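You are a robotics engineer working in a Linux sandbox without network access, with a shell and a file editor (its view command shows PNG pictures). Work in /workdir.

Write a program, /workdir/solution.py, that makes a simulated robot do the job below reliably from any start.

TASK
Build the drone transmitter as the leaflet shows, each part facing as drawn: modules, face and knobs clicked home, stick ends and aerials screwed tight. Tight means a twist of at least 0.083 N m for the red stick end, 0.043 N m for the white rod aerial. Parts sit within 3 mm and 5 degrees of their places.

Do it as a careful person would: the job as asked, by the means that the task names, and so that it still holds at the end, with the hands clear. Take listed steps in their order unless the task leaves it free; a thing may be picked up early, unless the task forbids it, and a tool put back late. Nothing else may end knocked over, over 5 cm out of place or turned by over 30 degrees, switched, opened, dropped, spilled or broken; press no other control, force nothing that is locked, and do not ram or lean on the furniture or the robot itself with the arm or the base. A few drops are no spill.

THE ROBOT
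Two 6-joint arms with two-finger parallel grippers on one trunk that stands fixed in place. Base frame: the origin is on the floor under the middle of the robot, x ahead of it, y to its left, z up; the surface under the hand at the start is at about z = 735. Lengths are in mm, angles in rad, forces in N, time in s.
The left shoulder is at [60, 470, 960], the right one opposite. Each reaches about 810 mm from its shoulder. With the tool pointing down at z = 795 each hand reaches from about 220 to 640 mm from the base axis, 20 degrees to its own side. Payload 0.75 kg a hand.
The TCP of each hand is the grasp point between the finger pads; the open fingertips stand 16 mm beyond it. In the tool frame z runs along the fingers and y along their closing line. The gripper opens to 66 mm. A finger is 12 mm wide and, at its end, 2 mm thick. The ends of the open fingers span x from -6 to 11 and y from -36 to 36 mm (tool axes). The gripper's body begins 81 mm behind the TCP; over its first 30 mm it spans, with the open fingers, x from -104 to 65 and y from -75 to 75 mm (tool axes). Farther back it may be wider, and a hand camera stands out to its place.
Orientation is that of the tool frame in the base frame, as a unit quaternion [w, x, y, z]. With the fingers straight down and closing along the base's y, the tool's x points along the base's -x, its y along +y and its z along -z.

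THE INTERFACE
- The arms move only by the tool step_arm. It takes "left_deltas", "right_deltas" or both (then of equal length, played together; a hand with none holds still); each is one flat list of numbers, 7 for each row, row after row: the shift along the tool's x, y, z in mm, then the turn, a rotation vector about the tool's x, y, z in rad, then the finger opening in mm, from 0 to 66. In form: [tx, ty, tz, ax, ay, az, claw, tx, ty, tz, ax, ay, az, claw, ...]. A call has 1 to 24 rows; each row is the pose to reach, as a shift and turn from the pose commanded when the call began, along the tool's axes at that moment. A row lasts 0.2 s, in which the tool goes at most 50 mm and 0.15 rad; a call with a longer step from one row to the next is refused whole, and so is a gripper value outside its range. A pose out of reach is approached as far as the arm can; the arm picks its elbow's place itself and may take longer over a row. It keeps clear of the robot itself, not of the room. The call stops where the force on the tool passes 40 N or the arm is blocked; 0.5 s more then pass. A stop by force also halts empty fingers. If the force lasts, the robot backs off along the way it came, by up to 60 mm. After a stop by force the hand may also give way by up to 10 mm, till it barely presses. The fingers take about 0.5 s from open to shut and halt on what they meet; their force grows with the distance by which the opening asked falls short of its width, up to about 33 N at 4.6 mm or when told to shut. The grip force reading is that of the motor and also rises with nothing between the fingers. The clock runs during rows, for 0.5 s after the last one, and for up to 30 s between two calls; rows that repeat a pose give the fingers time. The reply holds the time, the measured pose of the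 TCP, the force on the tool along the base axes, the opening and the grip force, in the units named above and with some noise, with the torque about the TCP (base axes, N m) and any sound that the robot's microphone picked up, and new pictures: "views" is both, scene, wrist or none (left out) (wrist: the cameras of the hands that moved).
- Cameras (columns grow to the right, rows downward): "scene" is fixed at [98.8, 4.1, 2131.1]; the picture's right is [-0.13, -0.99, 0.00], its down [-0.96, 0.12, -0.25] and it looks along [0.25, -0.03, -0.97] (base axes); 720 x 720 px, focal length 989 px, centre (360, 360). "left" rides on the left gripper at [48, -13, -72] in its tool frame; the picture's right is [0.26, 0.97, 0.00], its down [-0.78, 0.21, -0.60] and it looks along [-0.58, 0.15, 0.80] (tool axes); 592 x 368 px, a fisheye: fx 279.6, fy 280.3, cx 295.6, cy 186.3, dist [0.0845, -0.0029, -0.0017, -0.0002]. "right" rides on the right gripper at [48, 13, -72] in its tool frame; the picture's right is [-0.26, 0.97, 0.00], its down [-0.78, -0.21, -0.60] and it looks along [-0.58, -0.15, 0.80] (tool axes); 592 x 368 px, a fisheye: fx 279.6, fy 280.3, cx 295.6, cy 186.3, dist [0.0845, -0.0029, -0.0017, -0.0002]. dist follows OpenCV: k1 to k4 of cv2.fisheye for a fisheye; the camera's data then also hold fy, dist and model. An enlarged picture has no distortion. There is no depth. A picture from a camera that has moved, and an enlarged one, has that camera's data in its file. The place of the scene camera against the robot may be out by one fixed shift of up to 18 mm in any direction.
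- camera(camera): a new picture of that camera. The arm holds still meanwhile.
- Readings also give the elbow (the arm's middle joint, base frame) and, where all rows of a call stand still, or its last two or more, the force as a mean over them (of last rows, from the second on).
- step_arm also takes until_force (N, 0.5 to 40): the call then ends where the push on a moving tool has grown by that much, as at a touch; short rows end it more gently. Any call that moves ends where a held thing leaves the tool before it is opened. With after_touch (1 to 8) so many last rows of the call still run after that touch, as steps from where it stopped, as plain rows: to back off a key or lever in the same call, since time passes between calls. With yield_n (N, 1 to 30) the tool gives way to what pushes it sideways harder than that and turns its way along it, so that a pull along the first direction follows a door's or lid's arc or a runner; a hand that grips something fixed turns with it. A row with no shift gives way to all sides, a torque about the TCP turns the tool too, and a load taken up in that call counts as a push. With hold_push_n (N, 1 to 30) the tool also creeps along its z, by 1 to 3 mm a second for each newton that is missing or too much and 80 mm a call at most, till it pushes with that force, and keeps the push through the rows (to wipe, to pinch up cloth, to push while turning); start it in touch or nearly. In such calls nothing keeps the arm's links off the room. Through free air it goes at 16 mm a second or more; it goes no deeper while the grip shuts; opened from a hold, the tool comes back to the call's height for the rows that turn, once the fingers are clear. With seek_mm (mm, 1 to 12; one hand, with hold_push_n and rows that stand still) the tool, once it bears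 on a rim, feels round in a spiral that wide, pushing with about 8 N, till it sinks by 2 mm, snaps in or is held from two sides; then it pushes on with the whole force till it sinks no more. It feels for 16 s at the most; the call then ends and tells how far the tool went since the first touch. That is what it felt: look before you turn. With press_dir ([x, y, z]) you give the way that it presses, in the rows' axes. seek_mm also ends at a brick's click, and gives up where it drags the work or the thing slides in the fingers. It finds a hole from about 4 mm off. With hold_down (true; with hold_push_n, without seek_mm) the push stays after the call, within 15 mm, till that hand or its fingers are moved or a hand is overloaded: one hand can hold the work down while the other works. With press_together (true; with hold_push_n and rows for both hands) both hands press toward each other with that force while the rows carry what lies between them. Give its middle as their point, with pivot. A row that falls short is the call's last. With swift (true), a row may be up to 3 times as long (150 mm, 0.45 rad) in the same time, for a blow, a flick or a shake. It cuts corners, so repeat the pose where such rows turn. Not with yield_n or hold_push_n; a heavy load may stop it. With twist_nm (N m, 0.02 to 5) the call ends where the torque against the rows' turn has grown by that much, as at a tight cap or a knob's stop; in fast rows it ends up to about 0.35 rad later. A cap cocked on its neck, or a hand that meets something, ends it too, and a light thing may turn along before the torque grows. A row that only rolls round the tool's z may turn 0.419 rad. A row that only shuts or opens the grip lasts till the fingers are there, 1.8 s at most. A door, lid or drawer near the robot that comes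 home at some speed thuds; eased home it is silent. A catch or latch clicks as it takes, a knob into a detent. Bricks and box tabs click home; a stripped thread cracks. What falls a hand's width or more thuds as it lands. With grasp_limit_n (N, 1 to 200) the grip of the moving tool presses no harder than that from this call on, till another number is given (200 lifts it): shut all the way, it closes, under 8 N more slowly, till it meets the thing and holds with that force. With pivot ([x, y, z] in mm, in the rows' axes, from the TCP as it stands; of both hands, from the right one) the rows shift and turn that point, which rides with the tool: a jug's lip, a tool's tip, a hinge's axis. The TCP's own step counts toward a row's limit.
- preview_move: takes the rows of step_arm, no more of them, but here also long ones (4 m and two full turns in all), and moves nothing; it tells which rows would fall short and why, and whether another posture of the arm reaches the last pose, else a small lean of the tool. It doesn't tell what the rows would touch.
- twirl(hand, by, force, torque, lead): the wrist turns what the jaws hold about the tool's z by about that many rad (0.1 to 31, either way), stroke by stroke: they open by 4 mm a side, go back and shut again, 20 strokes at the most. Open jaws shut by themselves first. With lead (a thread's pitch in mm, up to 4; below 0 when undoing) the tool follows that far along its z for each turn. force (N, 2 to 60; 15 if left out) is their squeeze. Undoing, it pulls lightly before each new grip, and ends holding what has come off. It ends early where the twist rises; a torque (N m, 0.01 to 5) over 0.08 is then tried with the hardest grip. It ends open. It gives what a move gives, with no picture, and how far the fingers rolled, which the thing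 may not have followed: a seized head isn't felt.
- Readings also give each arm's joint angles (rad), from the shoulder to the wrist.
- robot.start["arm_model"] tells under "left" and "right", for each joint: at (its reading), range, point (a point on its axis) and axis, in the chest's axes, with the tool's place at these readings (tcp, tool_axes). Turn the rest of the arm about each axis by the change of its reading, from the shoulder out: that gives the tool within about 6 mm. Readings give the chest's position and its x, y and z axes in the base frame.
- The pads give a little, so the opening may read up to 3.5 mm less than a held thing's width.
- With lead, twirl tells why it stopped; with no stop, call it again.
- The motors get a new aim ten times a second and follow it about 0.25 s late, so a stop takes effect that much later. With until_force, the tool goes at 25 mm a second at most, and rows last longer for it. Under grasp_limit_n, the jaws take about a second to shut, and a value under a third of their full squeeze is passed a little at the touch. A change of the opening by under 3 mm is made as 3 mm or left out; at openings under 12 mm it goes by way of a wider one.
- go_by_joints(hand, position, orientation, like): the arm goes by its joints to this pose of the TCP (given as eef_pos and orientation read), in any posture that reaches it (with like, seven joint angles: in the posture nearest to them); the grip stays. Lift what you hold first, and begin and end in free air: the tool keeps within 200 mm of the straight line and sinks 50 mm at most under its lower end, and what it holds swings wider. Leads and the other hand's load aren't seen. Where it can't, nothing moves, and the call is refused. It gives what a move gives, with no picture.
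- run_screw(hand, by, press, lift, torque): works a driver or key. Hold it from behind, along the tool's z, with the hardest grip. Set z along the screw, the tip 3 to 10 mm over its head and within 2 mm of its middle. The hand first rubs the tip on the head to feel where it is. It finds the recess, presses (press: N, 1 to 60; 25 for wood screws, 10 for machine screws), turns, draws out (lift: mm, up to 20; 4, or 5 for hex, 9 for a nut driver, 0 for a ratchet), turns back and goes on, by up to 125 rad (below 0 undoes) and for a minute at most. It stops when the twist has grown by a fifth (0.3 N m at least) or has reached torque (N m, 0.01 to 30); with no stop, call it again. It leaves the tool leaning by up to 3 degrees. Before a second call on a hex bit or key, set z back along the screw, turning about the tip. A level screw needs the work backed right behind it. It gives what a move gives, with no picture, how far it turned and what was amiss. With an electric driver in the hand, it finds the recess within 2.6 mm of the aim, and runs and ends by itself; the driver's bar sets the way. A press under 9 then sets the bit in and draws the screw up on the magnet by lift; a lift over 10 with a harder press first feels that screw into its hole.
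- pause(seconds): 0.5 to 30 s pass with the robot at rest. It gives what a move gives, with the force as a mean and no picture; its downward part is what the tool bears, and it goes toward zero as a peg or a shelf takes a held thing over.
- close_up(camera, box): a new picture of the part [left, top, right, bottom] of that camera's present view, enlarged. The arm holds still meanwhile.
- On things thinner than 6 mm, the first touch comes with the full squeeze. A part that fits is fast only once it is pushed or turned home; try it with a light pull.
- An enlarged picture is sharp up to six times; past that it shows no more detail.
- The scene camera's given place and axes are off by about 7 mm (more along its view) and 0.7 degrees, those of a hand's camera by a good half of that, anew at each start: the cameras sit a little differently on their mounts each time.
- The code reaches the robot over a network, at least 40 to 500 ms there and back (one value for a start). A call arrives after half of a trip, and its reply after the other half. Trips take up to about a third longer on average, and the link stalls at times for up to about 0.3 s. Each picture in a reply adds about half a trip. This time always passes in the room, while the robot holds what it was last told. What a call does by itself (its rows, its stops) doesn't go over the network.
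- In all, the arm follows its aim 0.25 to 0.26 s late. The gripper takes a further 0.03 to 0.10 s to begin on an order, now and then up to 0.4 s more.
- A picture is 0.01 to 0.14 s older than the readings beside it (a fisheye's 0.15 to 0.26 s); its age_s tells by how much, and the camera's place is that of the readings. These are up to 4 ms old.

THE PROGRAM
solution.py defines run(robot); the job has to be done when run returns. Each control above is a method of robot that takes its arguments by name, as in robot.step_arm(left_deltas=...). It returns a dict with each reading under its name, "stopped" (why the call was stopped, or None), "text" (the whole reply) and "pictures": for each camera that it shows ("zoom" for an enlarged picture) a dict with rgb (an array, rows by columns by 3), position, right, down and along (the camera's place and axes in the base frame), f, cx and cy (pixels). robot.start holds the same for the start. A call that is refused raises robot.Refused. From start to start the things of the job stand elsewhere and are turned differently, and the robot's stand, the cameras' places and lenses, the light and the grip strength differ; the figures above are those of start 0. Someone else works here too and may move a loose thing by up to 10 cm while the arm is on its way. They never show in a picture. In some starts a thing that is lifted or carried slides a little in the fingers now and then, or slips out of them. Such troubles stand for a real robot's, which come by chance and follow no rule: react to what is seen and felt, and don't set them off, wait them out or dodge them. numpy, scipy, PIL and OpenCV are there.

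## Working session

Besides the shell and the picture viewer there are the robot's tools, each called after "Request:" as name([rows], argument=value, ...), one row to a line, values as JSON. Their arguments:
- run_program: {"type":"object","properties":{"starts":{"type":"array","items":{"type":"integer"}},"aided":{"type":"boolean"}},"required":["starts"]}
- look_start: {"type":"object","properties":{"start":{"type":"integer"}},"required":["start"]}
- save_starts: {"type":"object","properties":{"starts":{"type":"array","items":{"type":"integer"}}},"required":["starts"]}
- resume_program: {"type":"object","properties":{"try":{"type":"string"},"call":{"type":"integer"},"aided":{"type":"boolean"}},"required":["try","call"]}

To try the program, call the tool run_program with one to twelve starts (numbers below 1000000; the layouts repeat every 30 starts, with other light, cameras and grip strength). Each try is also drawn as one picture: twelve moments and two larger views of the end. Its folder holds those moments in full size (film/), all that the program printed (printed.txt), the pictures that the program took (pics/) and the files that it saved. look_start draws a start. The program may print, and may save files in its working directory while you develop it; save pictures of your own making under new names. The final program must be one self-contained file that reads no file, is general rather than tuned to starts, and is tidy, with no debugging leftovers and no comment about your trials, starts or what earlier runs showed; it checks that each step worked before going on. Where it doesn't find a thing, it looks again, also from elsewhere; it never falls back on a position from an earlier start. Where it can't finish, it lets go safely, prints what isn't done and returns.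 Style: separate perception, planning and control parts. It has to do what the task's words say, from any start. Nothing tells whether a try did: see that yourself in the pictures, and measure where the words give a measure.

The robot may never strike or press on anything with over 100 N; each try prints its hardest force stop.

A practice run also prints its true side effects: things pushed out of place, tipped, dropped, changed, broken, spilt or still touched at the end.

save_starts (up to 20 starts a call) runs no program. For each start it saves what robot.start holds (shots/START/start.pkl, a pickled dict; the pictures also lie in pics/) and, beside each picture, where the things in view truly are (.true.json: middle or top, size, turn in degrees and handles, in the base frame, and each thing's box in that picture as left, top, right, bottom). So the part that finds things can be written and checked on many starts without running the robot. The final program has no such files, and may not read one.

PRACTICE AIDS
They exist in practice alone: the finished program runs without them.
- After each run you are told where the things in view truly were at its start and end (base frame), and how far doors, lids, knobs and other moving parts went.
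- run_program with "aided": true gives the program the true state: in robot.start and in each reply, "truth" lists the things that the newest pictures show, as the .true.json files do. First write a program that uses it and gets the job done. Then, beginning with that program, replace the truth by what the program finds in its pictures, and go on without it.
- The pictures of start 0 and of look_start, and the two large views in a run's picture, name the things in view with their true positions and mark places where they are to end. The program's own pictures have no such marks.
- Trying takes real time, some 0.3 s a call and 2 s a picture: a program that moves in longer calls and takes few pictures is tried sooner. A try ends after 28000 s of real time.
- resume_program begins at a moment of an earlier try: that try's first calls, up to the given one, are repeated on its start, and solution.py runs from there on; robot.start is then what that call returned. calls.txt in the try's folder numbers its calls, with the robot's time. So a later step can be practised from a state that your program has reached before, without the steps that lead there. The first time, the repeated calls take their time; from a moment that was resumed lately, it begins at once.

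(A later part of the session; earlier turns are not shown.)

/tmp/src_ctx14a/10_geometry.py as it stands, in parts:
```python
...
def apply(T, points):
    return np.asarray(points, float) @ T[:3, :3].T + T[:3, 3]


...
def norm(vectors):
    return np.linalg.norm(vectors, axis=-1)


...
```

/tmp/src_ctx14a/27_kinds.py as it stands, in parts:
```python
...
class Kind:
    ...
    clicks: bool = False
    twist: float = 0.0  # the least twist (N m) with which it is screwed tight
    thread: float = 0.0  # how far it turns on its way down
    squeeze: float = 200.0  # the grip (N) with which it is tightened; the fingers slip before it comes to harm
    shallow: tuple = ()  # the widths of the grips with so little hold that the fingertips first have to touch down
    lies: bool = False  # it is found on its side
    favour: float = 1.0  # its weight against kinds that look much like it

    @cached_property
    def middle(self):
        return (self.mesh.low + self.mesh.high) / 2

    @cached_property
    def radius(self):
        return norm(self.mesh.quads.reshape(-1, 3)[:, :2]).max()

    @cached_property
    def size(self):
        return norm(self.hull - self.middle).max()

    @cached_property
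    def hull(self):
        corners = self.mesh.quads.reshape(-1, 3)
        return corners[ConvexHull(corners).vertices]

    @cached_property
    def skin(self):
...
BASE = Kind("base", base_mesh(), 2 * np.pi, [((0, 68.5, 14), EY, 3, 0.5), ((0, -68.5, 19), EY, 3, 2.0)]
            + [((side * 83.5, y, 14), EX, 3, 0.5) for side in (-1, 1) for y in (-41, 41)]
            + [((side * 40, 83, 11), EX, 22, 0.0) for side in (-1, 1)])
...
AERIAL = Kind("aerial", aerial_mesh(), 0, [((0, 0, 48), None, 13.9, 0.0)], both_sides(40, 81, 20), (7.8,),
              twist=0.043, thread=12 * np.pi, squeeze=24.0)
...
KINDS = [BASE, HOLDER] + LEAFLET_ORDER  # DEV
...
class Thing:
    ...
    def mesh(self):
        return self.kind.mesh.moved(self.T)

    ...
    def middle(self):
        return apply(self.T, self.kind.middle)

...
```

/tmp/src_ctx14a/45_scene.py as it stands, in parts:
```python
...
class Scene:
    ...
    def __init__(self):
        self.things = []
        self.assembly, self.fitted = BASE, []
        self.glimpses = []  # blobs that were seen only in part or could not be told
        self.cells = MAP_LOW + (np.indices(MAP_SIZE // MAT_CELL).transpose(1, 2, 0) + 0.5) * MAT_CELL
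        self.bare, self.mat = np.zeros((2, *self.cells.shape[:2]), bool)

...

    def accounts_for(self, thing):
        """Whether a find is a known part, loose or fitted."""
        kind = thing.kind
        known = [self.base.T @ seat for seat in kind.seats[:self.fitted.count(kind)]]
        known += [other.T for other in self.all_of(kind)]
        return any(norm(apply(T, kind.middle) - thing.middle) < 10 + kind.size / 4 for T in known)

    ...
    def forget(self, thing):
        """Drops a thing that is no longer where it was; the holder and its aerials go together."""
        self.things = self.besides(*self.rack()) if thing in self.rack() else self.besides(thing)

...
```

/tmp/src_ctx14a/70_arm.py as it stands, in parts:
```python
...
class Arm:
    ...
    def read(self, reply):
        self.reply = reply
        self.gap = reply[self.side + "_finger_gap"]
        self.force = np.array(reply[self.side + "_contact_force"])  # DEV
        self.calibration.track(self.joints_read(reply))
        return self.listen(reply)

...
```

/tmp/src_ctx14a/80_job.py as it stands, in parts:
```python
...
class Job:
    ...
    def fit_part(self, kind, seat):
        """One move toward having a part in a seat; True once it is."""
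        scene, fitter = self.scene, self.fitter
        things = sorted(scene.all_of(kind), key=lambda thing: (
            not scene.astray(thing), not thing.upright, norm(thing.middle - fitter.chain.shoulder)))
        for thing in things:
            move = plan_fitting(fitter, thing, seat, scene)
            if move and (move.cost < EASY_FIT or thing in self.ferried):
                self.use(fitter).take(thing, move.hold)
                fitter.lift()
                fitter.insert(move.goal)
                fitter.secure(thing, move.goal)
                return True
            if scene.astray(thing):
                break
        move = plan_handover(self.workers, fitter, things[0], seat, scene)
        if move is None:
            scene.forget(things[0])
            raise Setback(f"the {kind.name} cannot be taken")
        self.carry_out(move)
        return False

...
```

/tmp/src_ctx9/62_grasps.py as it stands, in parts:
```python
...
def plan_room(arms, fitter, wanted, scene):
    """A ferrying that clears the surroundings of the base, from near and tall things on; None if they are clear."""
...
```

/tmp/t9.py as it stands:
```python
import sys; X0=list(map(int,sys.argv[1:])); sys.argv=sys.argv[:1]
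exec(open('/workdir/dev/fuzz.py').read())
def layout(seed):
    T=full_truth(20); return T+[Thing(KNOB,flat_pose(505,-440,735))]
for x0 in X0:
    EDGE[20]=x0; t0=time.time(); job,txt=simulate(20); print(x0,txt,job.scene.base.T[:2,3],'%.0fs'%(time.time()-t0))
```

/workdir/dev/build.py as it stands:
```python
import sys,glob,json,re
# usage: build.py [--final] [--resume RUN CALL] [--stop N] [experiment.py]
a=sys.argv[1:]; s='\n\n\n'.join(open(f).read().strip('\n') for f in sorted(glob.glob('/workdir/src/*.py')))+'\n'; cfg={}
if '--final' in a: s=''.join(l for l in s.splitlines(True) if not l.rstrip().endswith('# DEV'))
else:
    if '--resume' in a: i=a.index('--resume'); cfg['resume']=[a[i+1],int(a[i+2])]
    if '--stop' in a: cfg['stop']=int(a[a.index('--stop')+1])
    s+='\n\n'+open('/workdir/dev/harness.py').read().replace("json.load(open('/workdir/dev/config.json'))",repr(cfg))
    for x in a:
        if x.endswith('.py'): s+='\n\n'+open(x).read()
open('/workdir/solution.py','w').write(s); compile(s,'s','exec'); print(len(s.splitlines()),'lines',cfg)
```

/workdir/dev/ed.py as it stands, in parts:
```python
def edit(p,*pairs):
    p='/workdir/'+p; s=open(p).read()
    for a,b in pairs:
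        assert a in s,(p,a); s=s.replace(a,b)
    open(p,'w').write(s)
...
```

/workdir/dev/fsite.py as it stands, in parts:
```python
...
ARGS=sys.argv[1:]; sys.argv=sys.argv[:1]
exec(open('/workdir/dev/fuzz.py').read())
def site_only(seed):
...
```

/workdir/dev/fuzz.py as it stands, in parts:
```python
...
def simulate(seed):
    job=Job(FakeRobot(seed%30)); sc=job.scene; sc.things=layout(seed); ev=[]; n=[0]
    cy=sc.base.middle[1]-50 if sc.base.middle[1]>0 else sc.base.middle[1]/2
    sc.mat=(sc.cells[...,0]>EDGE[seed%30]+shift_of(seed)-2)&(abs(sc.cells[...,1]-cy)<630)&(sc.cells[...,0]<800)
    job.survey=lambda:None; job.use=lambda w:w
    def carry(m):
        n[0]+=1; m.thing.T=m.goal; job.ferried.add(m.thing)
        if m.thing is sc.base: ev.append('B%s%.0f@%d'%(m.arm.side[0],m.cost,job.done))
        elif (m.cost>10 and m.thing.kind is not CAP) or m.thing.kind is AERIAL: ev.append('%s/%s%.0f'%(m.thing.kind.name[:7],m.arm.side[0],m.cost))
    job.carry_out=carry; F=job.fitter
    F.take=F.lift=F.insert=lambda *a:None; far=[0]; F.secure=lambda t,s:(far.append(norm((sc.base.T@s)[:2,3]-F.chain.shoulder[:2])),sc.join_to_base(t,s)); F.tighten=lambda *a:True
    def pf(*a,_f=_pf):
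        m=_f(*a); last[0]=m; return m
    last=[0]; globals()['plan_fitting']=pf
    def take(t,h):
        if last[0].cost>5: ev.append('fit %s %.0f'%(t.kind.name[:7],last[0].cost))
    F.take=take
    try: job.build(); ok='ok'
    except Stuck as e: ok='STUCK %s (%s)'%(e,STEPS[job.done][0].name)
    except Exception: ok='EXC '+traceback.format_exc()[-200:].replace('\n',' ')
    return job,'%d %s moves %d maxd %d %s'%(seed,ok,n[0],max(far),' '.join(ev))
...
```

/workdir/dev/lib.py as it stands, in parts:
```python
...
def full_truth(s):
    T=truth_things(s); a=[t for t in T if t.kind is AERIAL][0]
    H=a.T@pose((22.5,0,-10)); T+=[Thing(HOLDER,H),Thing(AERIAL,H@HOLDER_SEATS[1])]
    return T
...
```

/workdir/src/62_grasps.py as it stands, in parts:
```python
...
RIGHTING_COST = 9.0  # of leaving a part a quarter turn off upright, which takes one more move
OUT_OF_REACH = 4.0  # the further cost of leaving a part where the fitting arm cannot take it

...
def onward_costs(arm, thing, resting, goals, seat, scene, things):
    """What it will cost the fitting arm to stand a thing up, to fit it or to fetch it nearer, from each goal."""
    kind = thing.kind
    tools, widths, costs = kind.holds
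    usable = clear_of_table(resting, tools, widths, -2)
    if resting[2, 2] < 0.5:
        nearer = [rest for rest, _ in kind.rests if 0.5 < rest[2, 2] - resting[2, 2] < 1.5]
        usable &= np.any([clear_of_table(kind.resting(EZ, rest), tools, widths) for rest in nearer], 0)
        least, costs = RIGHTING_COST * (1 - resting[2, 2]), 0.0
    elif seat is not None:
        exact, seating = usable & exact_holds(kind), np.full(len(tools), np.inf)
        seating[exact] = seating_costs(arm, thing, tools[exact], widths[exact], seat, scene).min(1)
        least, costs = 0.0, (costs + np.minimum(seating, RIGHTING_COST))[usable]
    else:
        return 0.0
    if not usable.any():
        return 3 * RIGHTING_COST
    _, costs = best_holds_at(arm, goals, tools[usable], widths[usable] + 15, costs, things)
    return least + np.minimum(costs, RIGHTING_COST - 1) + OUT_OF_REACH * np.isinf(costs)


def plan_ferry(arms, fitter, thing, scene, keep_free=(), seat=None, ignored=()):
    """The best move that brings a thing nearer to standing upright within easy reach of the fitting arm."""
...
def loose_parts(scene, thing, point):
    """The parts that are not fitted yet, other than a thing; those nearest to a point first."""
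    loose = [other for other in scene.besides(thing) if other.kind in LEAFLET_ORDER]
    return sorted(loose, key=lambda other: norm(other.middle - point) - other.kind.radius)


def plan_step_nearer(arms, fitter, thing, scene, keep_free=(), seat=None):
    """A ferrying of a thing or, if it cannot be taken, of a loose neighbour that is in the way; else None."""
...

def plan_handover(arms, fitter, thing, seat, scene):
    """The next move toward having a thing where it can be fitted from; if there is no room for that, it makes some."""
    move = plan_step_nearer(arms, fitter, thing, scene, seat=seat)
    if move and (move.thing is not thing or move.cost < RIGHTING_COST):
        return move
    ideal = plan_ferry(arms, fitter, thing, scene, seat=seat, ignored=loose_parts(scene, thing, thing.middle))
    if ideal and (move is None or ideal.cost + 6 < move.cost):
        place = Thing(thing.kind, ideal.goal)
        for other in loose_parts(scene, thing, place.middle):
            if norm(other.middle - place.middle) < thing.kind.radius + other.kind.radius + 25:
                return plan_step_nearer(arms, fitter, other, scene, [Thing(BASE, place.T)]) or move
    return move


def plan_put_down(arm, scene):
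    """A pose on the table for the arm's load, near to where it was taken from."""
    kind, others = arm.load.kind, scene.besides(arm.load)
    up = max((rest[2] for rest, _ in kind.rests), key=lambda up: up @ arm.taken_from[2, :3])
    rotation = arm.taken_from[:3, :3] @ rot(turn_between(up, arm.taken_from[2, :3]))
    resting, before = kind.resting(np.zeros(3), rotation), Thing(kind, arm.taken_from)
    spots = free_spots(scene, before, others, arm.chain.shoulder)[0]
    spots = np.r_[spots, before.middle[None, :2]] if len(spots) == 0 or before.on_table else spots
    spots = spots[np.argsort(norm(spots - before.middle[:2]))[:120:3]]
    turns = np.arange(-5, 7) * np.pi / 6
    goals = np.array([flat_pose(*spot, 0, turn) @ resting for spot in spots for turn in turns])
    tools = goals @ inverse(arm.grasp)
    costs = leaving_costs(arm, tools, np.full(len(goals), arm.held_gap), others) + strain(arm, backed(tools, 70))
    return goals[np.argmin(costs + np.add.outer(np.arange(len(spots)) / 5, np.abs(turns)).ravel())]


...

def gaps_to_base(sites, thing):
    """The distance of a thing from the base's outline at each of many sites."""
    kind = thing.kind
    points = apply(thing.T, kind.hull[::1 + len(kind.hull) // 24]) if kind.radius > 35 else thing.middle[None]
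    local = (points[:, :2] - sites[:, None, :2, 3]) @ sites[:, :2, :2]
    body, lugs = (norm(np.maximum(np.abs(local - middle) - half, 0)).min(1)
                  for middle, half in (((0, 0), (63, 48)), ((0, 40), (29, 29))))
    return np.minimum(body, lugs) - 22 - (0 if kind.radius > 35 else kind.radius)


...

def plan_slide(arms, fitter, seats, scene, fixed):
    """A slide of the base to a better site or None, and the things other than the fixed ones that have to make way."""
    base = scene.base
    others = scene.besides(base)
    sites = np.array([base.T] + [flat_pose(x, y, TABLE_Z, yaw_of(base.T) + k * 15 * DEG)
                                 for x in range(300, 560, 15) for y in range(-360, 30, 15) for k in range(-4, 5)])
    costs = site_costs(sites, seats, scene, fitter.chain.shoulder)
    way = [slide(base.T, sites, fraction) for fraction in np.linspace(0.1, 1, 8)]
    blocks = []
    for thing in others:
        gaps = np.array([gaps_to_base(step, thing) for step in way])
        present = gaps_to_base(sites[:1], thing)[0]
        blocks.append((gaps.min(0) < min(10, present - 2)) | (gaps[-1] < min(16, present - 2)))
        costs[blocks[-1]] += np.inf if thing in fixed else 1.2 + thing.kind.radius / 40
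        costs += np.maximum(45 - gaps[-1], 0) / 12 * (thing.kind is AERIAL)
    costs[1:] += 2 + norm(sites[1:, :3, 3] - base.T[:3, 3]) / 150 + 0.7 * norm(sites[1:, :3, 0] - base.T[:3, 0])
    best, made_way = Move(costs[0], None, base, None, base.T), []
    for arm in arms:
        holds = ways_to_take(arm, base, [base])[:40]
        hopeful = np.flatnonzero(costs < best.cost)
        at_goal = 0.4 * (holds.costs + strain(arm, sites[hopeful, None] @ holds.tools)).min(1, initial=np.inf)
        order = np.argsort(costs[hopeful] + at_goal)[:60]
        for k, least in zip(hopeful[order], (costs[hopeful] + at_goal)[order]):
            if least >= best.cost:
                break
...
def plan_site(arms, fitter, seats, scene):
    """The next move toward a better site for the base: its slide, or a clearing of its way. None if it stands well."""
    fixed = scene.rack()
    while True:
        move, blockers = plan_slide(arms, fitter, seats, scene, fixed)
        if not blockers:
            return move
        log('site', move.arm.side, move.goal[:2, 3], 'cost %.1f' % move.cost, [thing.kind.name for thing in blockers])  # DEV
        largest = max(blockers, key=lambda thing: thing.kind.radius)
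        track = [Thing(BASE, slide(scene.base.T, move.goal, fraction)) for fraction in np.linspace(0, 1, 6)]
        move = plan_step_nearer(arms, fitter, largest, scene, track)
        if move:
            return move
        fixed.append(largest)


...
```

View /tmp/m.png

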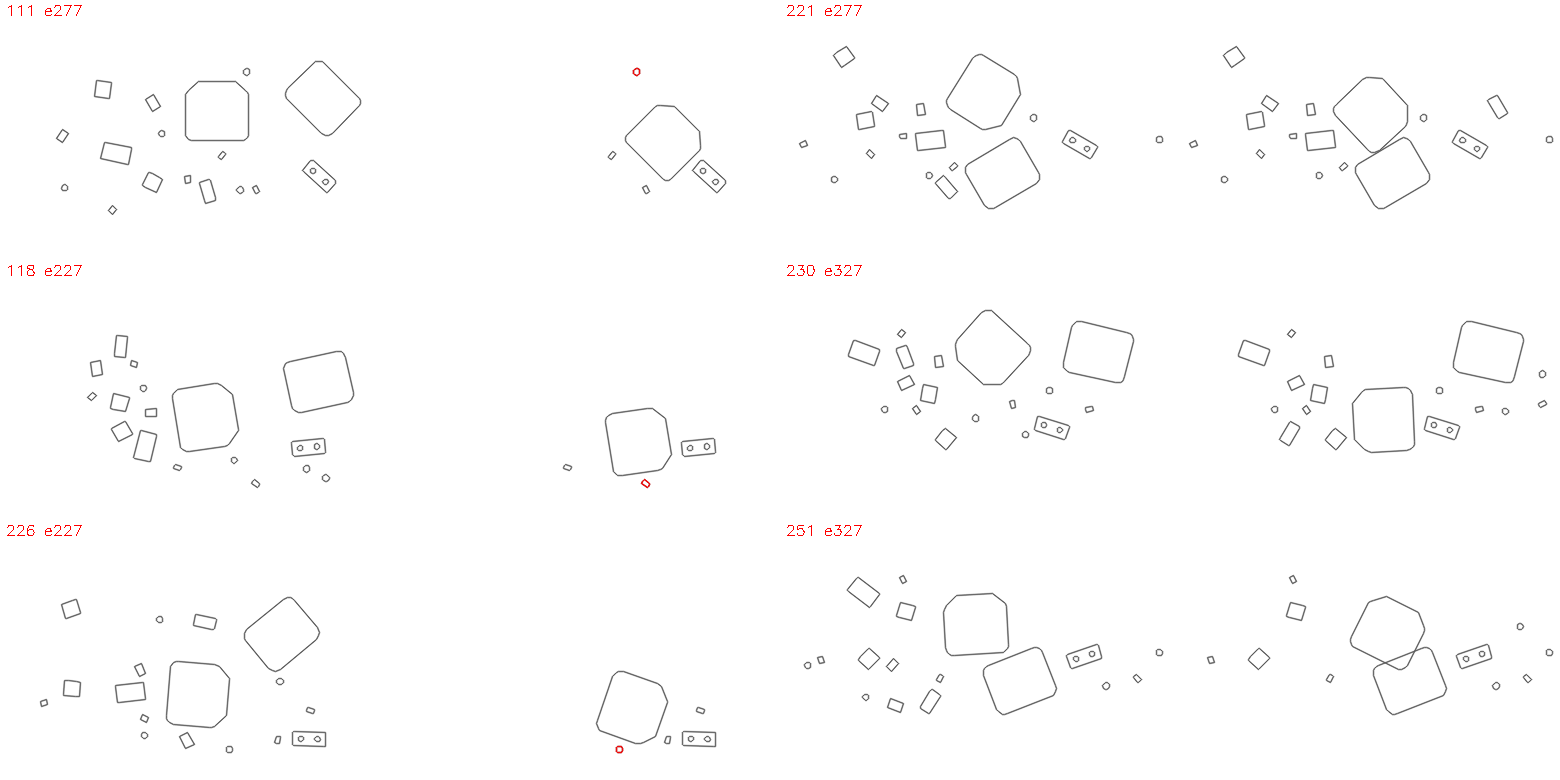

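```bash
cd /workdir; python3 - <<'E'
exec(open('dev/ed.py').read())
edit('src/27_kinds.py',
('''    @cached_property
    def skin(self):
''','''    @cached_property
    def footprint(self):
        """Points at even steps round its outline from above."""
        corners = ConvexHull(self.hull[:, :2]).vertices
        ring = self.hull[np.r_[corners, corners[0]]] * (1, 1, 0)
        along = np.r_[0, np.cumsum(norm(np.diff(ring, axis=0)))]
        return np.array([np.interp(np.linspace(0, along[-1], 33), along, values) for values in ring.T]).T

    @cached_property
    def skin(self):
'''))
edit('src/62_grasps.py',
("apply(thing.T, kind.hull[::1 + len(kind.hull) // 24]) if kind.radius > 35","apply(thing.T, kind.footprint) if kind.radius > 45"),
("(0 if kind.radius > 35 else kind.radius)","(0 if kind.radius > 45 else kind.radius)"),
("OUT_OF_REACH = 4.0","OUT_OF_REACH = 7.0"))
E
python3 - <<'E'
exec(open('/workdir/dev/lib.py').read())
for k in KINDS: print(k.name,'%.1f'%k.radius,len(k.hull),k.mesh.low,k.mesh.high)
E
```

```text
base 103.2 72 [-85. -70.   0.] [85.  91.  27.8]
aerial holder 47.3 32 [-44.5 -19.5   0. ] [44.5 19.5 10. ]
battery 31.7 40 [-29. -15.   0.] [29.05 15.   23.63]
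board 43.6 46 [-22.85 -38.     0.  ] [22.85 38.   15.9 ]
radio module 17.8 28 [-14.85  -9.85   0.  ] [14.85  9.85 17.7 ]
display module 22.9 16 [-18.9  -12.85   0.  ] [18.9  12.85 18.63]
motor 8.0 72 [-8. -8.  0.] [ 8.  8. 26.]
toggle switch 11.4 36 [-9. -7.  0.] [ 9.   7.  52.3]
stick unit 28.9 46 [-21.75 -19.78   0.  ] [21.75 19.78 53.7 ]
face 101.2 64 [-85. -70.   0.] [85.  70.  32.7]
knob 8.7 84 [-8.7  -8.7  -0.03] [ 8.7   8.7  15.23]
stick end 6.2 48 [-6.15 -6.15  0.  ] [ 6.15  6.15 18.  ]
aerial 7.0 96 [-6.95 -6.95  0.  ] [ 6.95  6.95 95.3 ]
```

```bash
cd /workdir; python3 - <<'E'
exec(open('dev/ed.py').read())
s=open('src/27_kinds.py').read(); a=s.index("    @cached_property\n    def footprint"); b=s.index("    @cached_property\n    def skin"); open('src/27_kinds.py','w').write(s[:a]+s[b:])
edit('src/62_grasps.py',
('''def gaps_to_base(sites, thing):
''','''def footprint(thing):
    """Points at even steps round a thing's outline on the table."""
    points = apply(thing.T, thing.kind.hull)[:, :2]
    corners = ConvexHull(points).vertices
    ring = points[np.r_[corners, corners[0]]]
    along = np.r_[0, np.cumsum(norm(np.diff(ring, axis=0)))]
    return np.transpose([np.interp(np.linspace(0, along[-1], 33), along, values) for values in ring.T])


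def gaps_to_base(sites, thing):
'''),
('''    kind = thing.kind
    points = apply(thing.T, kind.footprint) if kind.radius > 45 else thing.middle[None]
    local = (points[:, :2] - sites[:, None, :2, 3]) @ sites[:, :2, :2]
''','''    points, radius = (footprint(thing), 0) if thing.kind.radius > 35 else (thing.middle[:2], thing.kind.radius)
    local = (points - sites[:, None, :2, 3]) @ sites[:, :2, :2]
'''),
("- 22 - (0 if kind.radius > 45 else kind.radius)","- 22 - radius"),
('''def plan_slide(arms, fitter, seats, scene, fixed):
''','''def plan_slide(arms, fitter, seats, scene, fixed):
'''),
('''        costs += np.maximum(45 - gaps[-1], 0) / 12 * (thing.kind is AERIAL)
''','''        costs += np.maximum(45 - gaps[-1], 0) / 12 * (thing.kind is AERIAL)
        costs += np.maximum(150 - gaps[-1], 0) / 3 * scene.hemmed_in(thing)
'''))
edit('src/45_scene.py',
('''        self.glimpses = []  # blobs that were seen only in part or could not be told
''','''        self.glimpses = []  # blobs that were seen only in part or could not be told
        self.nooks = []  # places from which no hand could take a part
'''),
('''    def accounts_for(self, thing):
''','''    def hemmed_in(self, thing):
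        return thing.on_table and any(norm(thing.middle - nook) < 15 for nook in self.nooks)

    def accounts_for(self, thing):
'''))
edit('src/80_job.py',
('''            scene.forget(things[0])
''','''            scene.nooks.append(things[0].middle)
            scene.forget(things[0])
            self.site = None
'''))
edit('dev/fuzz.py',
("    job.survey=lambda:None; job.use=lambda w:w\n","    job.survey=job.recover=lambda:None; job.use=lambda w:w; sc.forget=lambda t:ev.append('NOOK')\n"),
("    except Stuck as e:","    except (Stuck,Setback) as e:"))
E
(timeout 560 python3 dev/fuzz.py - 111 118 226 67 > /tmp/s1a.txt 2>&1 &  timeout 560 python3 dev/fuzz.py - 221 230 251 > /tmp/s1b.txt 2>&1; wait); cat /tmp/s1a.txt /tmp/s1b.txt | cut -c1-220;  cat /tmp/f14a.txt /tmp/f14b.txt | wc -l; cat /tmp/f14a.txt /tmp/f14b.txt | grep -vc " ok "
```

```text
111 ok moves 14 maxd 548 Br8@0 NOOK Br3@12 20s
118 ok moves 18 maxd 535 Br4@0 NOOK Br7@13 18s
226 ok moves 14 maxd 523 Br4@0 NOOK Br3@12 23s
67 ok moves 20 maxd 588 Br31@0 battery/l12 board/l19 board/r14 stick u/l14 stick u/l13 aerial/r0 Br29@15 Br6@15 17s
221 STUCK one step takes too many moves (board) moves 35 maxd 616 board/l11 Br194@0 Bl183@0 Br152@0 board/l19 board/r19 55s
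230 ok moves 19 maxd 628 Bl55@0 Br46@7 Bl17@7 stick u/r12 Bl16@10 35s
251 STUCK one step takes too many moves (board) moves 32 maxd 625 Br163@0 board/l17 43s
269
6
```

```bash
cd /workdir; python3 - <<'E'
exec(open('dev/ed.py').read())
s=open('src/62_grasps.py').read(); a=s.index("def plan_handover"); b=s.index("def plan_put_down")
s=s[:a]+'''def plan_room(arms, fitter, thing, scene, keep_free=(), seat=None, worth=np.inf):
    """A move that clears a thing's best place of a loose part, if that place costs less than so much; else None."""
    ideal = plan_ferry(arms, fitter, thing, scene, keep_free, seat, loose_parts(scene, thing, thing.middle))
    if ideal and ideal.cost < worth:
        place = Thing(thing.kind, ideal.goal)
        for other in loose_parts(scene, thing, place.middle):
            if norm(other.middle - place.middle) < thing.kind.radius + other.kind.radius + 25:
                return plan_step_nearer(arms, fitter, other, scene, [*keep_free, Thing(BASE, place.T)])
    return None


def plan_handover(arms, fitter, thing, seat, scene):
    """The next move toward having a thing where it can be fitted from; if there is no room for that, it makes some."""
    move = plan_step_nearer(arms, fitter, thing, scene, seat=seat)
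    if move and (move.thing is not thing or move.cost < RIGHTING_COST):
        return move
    return plan_room(arms, fitter, thing, scene, seat=seat, worth=move.cost - 6 if move else np.inf) or move


'''+s[b:]
open('src/62_grasps.py','w').write(s)
edit('src/62_grasps.py',
("        move = plan_step_nearer(arms, fitter, largest, scene, track)\n","        move = plan_step_nearer(arms, fitter, largest, scene, track) or plan_room(arms, fitter, largest, scene, track)\n"))
E
(timeout 560 python3 dev/fuzz.py - 221 230 251 173 143 > /tmp/s1a.txt 2>&1 &  timeout 560 python3 /tmp/t9.py 312 322 327 332 342 > /tmp/s1b.txt 2>&1; wait); cat /tmp/s1a.txt /tmp/s1b.txt | cut -c1-220
```

```text
221 ok moves 17 maxd 506 Br6@0 14s
230 ok moves 21 maxd 522 face/r14 Br9@0 fit face 9 30s
251 ok moves 17 maxd 558 Br11@0 14s
173 ok moves 17 maxd 520 Bl59@0 face/r14 Br4@0 fit face 7 15s
143 ok moves 17 maxd 578 Bl51@0 board/l15 motor/l19 fit motor 9 Bl49@6 Bl14@6 stick u/l11 stick u/l14 16s
312 20 ok moves 18 maxd 536 face/r15 Br11@0 [ 495. -360.] 19s
322 20 ok moves 17 maxd 577 Bl25@0 board/l17 stick u/l11 Br13@15 Br5@15 [ 540. -165.] 17s
327 20 ok moves 18 maxd 565 Bl27@0 battery/l10 board/l24 board/r10 Br17@6 Br7@8 stick u/l11 [ 450. -105.] 19s
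332 20 ok moves 18 maxd 539 Bl27@0 battery/l10 board/l24 Br18@6 Br7@6 stick u/l11 [ 450. -105.] 18s
342 20 ok moves 18 maxd 568 Bl34@0 battery/l18 fit battery 8 board/l25 Br18@6 Br8@8 [ 465. -105.] 17s
```

```bash
cd /workdir; sed -i "s#glob.glob('/workdir/src/\*.py')#glob.glob(os.environ.get('SRC','/workdir/src')+'/*.py')#" dev/lib.py; cat > /tmp/t8.py <<'E'
import sys; sys.argv=sys.argv[:1]
exec(open('/workdir/dev/fsite.py').read())
def layout(seed): return full_truth(seed)
for s in range(30): print(site_only(s)[1],flush=True)
E
(SRC=/tmp/src_ctx14a python3 /tmp/t8.py > /tmp/o.txt 2>&1 & python3 /tmp/t8.py > /tmp/n.txt 2>&1; wait); diff /tmp/o.txt /tmp/n.txt | cut -c1-120 | head -30; wc -l /tmp/n.txt; python3 dev/build.py; cp -r src /tmp/src_ctx14b; (nohup nice -n 15 python3 dev/fuzz.py 270 400 > /tmp/f14a.txt 2>&1 &); (nohup nice -n 15 python3 dev/fuzz.py 400 530 > /tmp/f14b.txt 2>&1 &); sleep 3
```

```text
9c9
< 8 edge 227 n 1 maxd 518 at [ 375. -150.] Bl4
---
> 8 edge 227 n 1 maxd 494 at [ 375. -165.] Br4
11c11
< 10 edge 277 n 2 maxd 534 at [ 420. -180.] . Br5
---
> 10 edge 277 n 3 maxd 521 at [ 405. -180.] . . Br4
23c23
< 22 edge 327 n 3 maxd 535 at [ 420. -195.] . . Br6
---
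> 22 edge 327 n 4 maxd 525 at [ 420. -210.] . Bl9 . Br2
25c25
< 24 edge 277 n 5 maxd 537 at [ 450. -195.] F . . Bl23 Br5
---
> 24 edge 277 n 5 maxd 517 at [ 420. -195.] F . . Bl23 Br4
30 /tmp/n.txt
2912 lines {}
```

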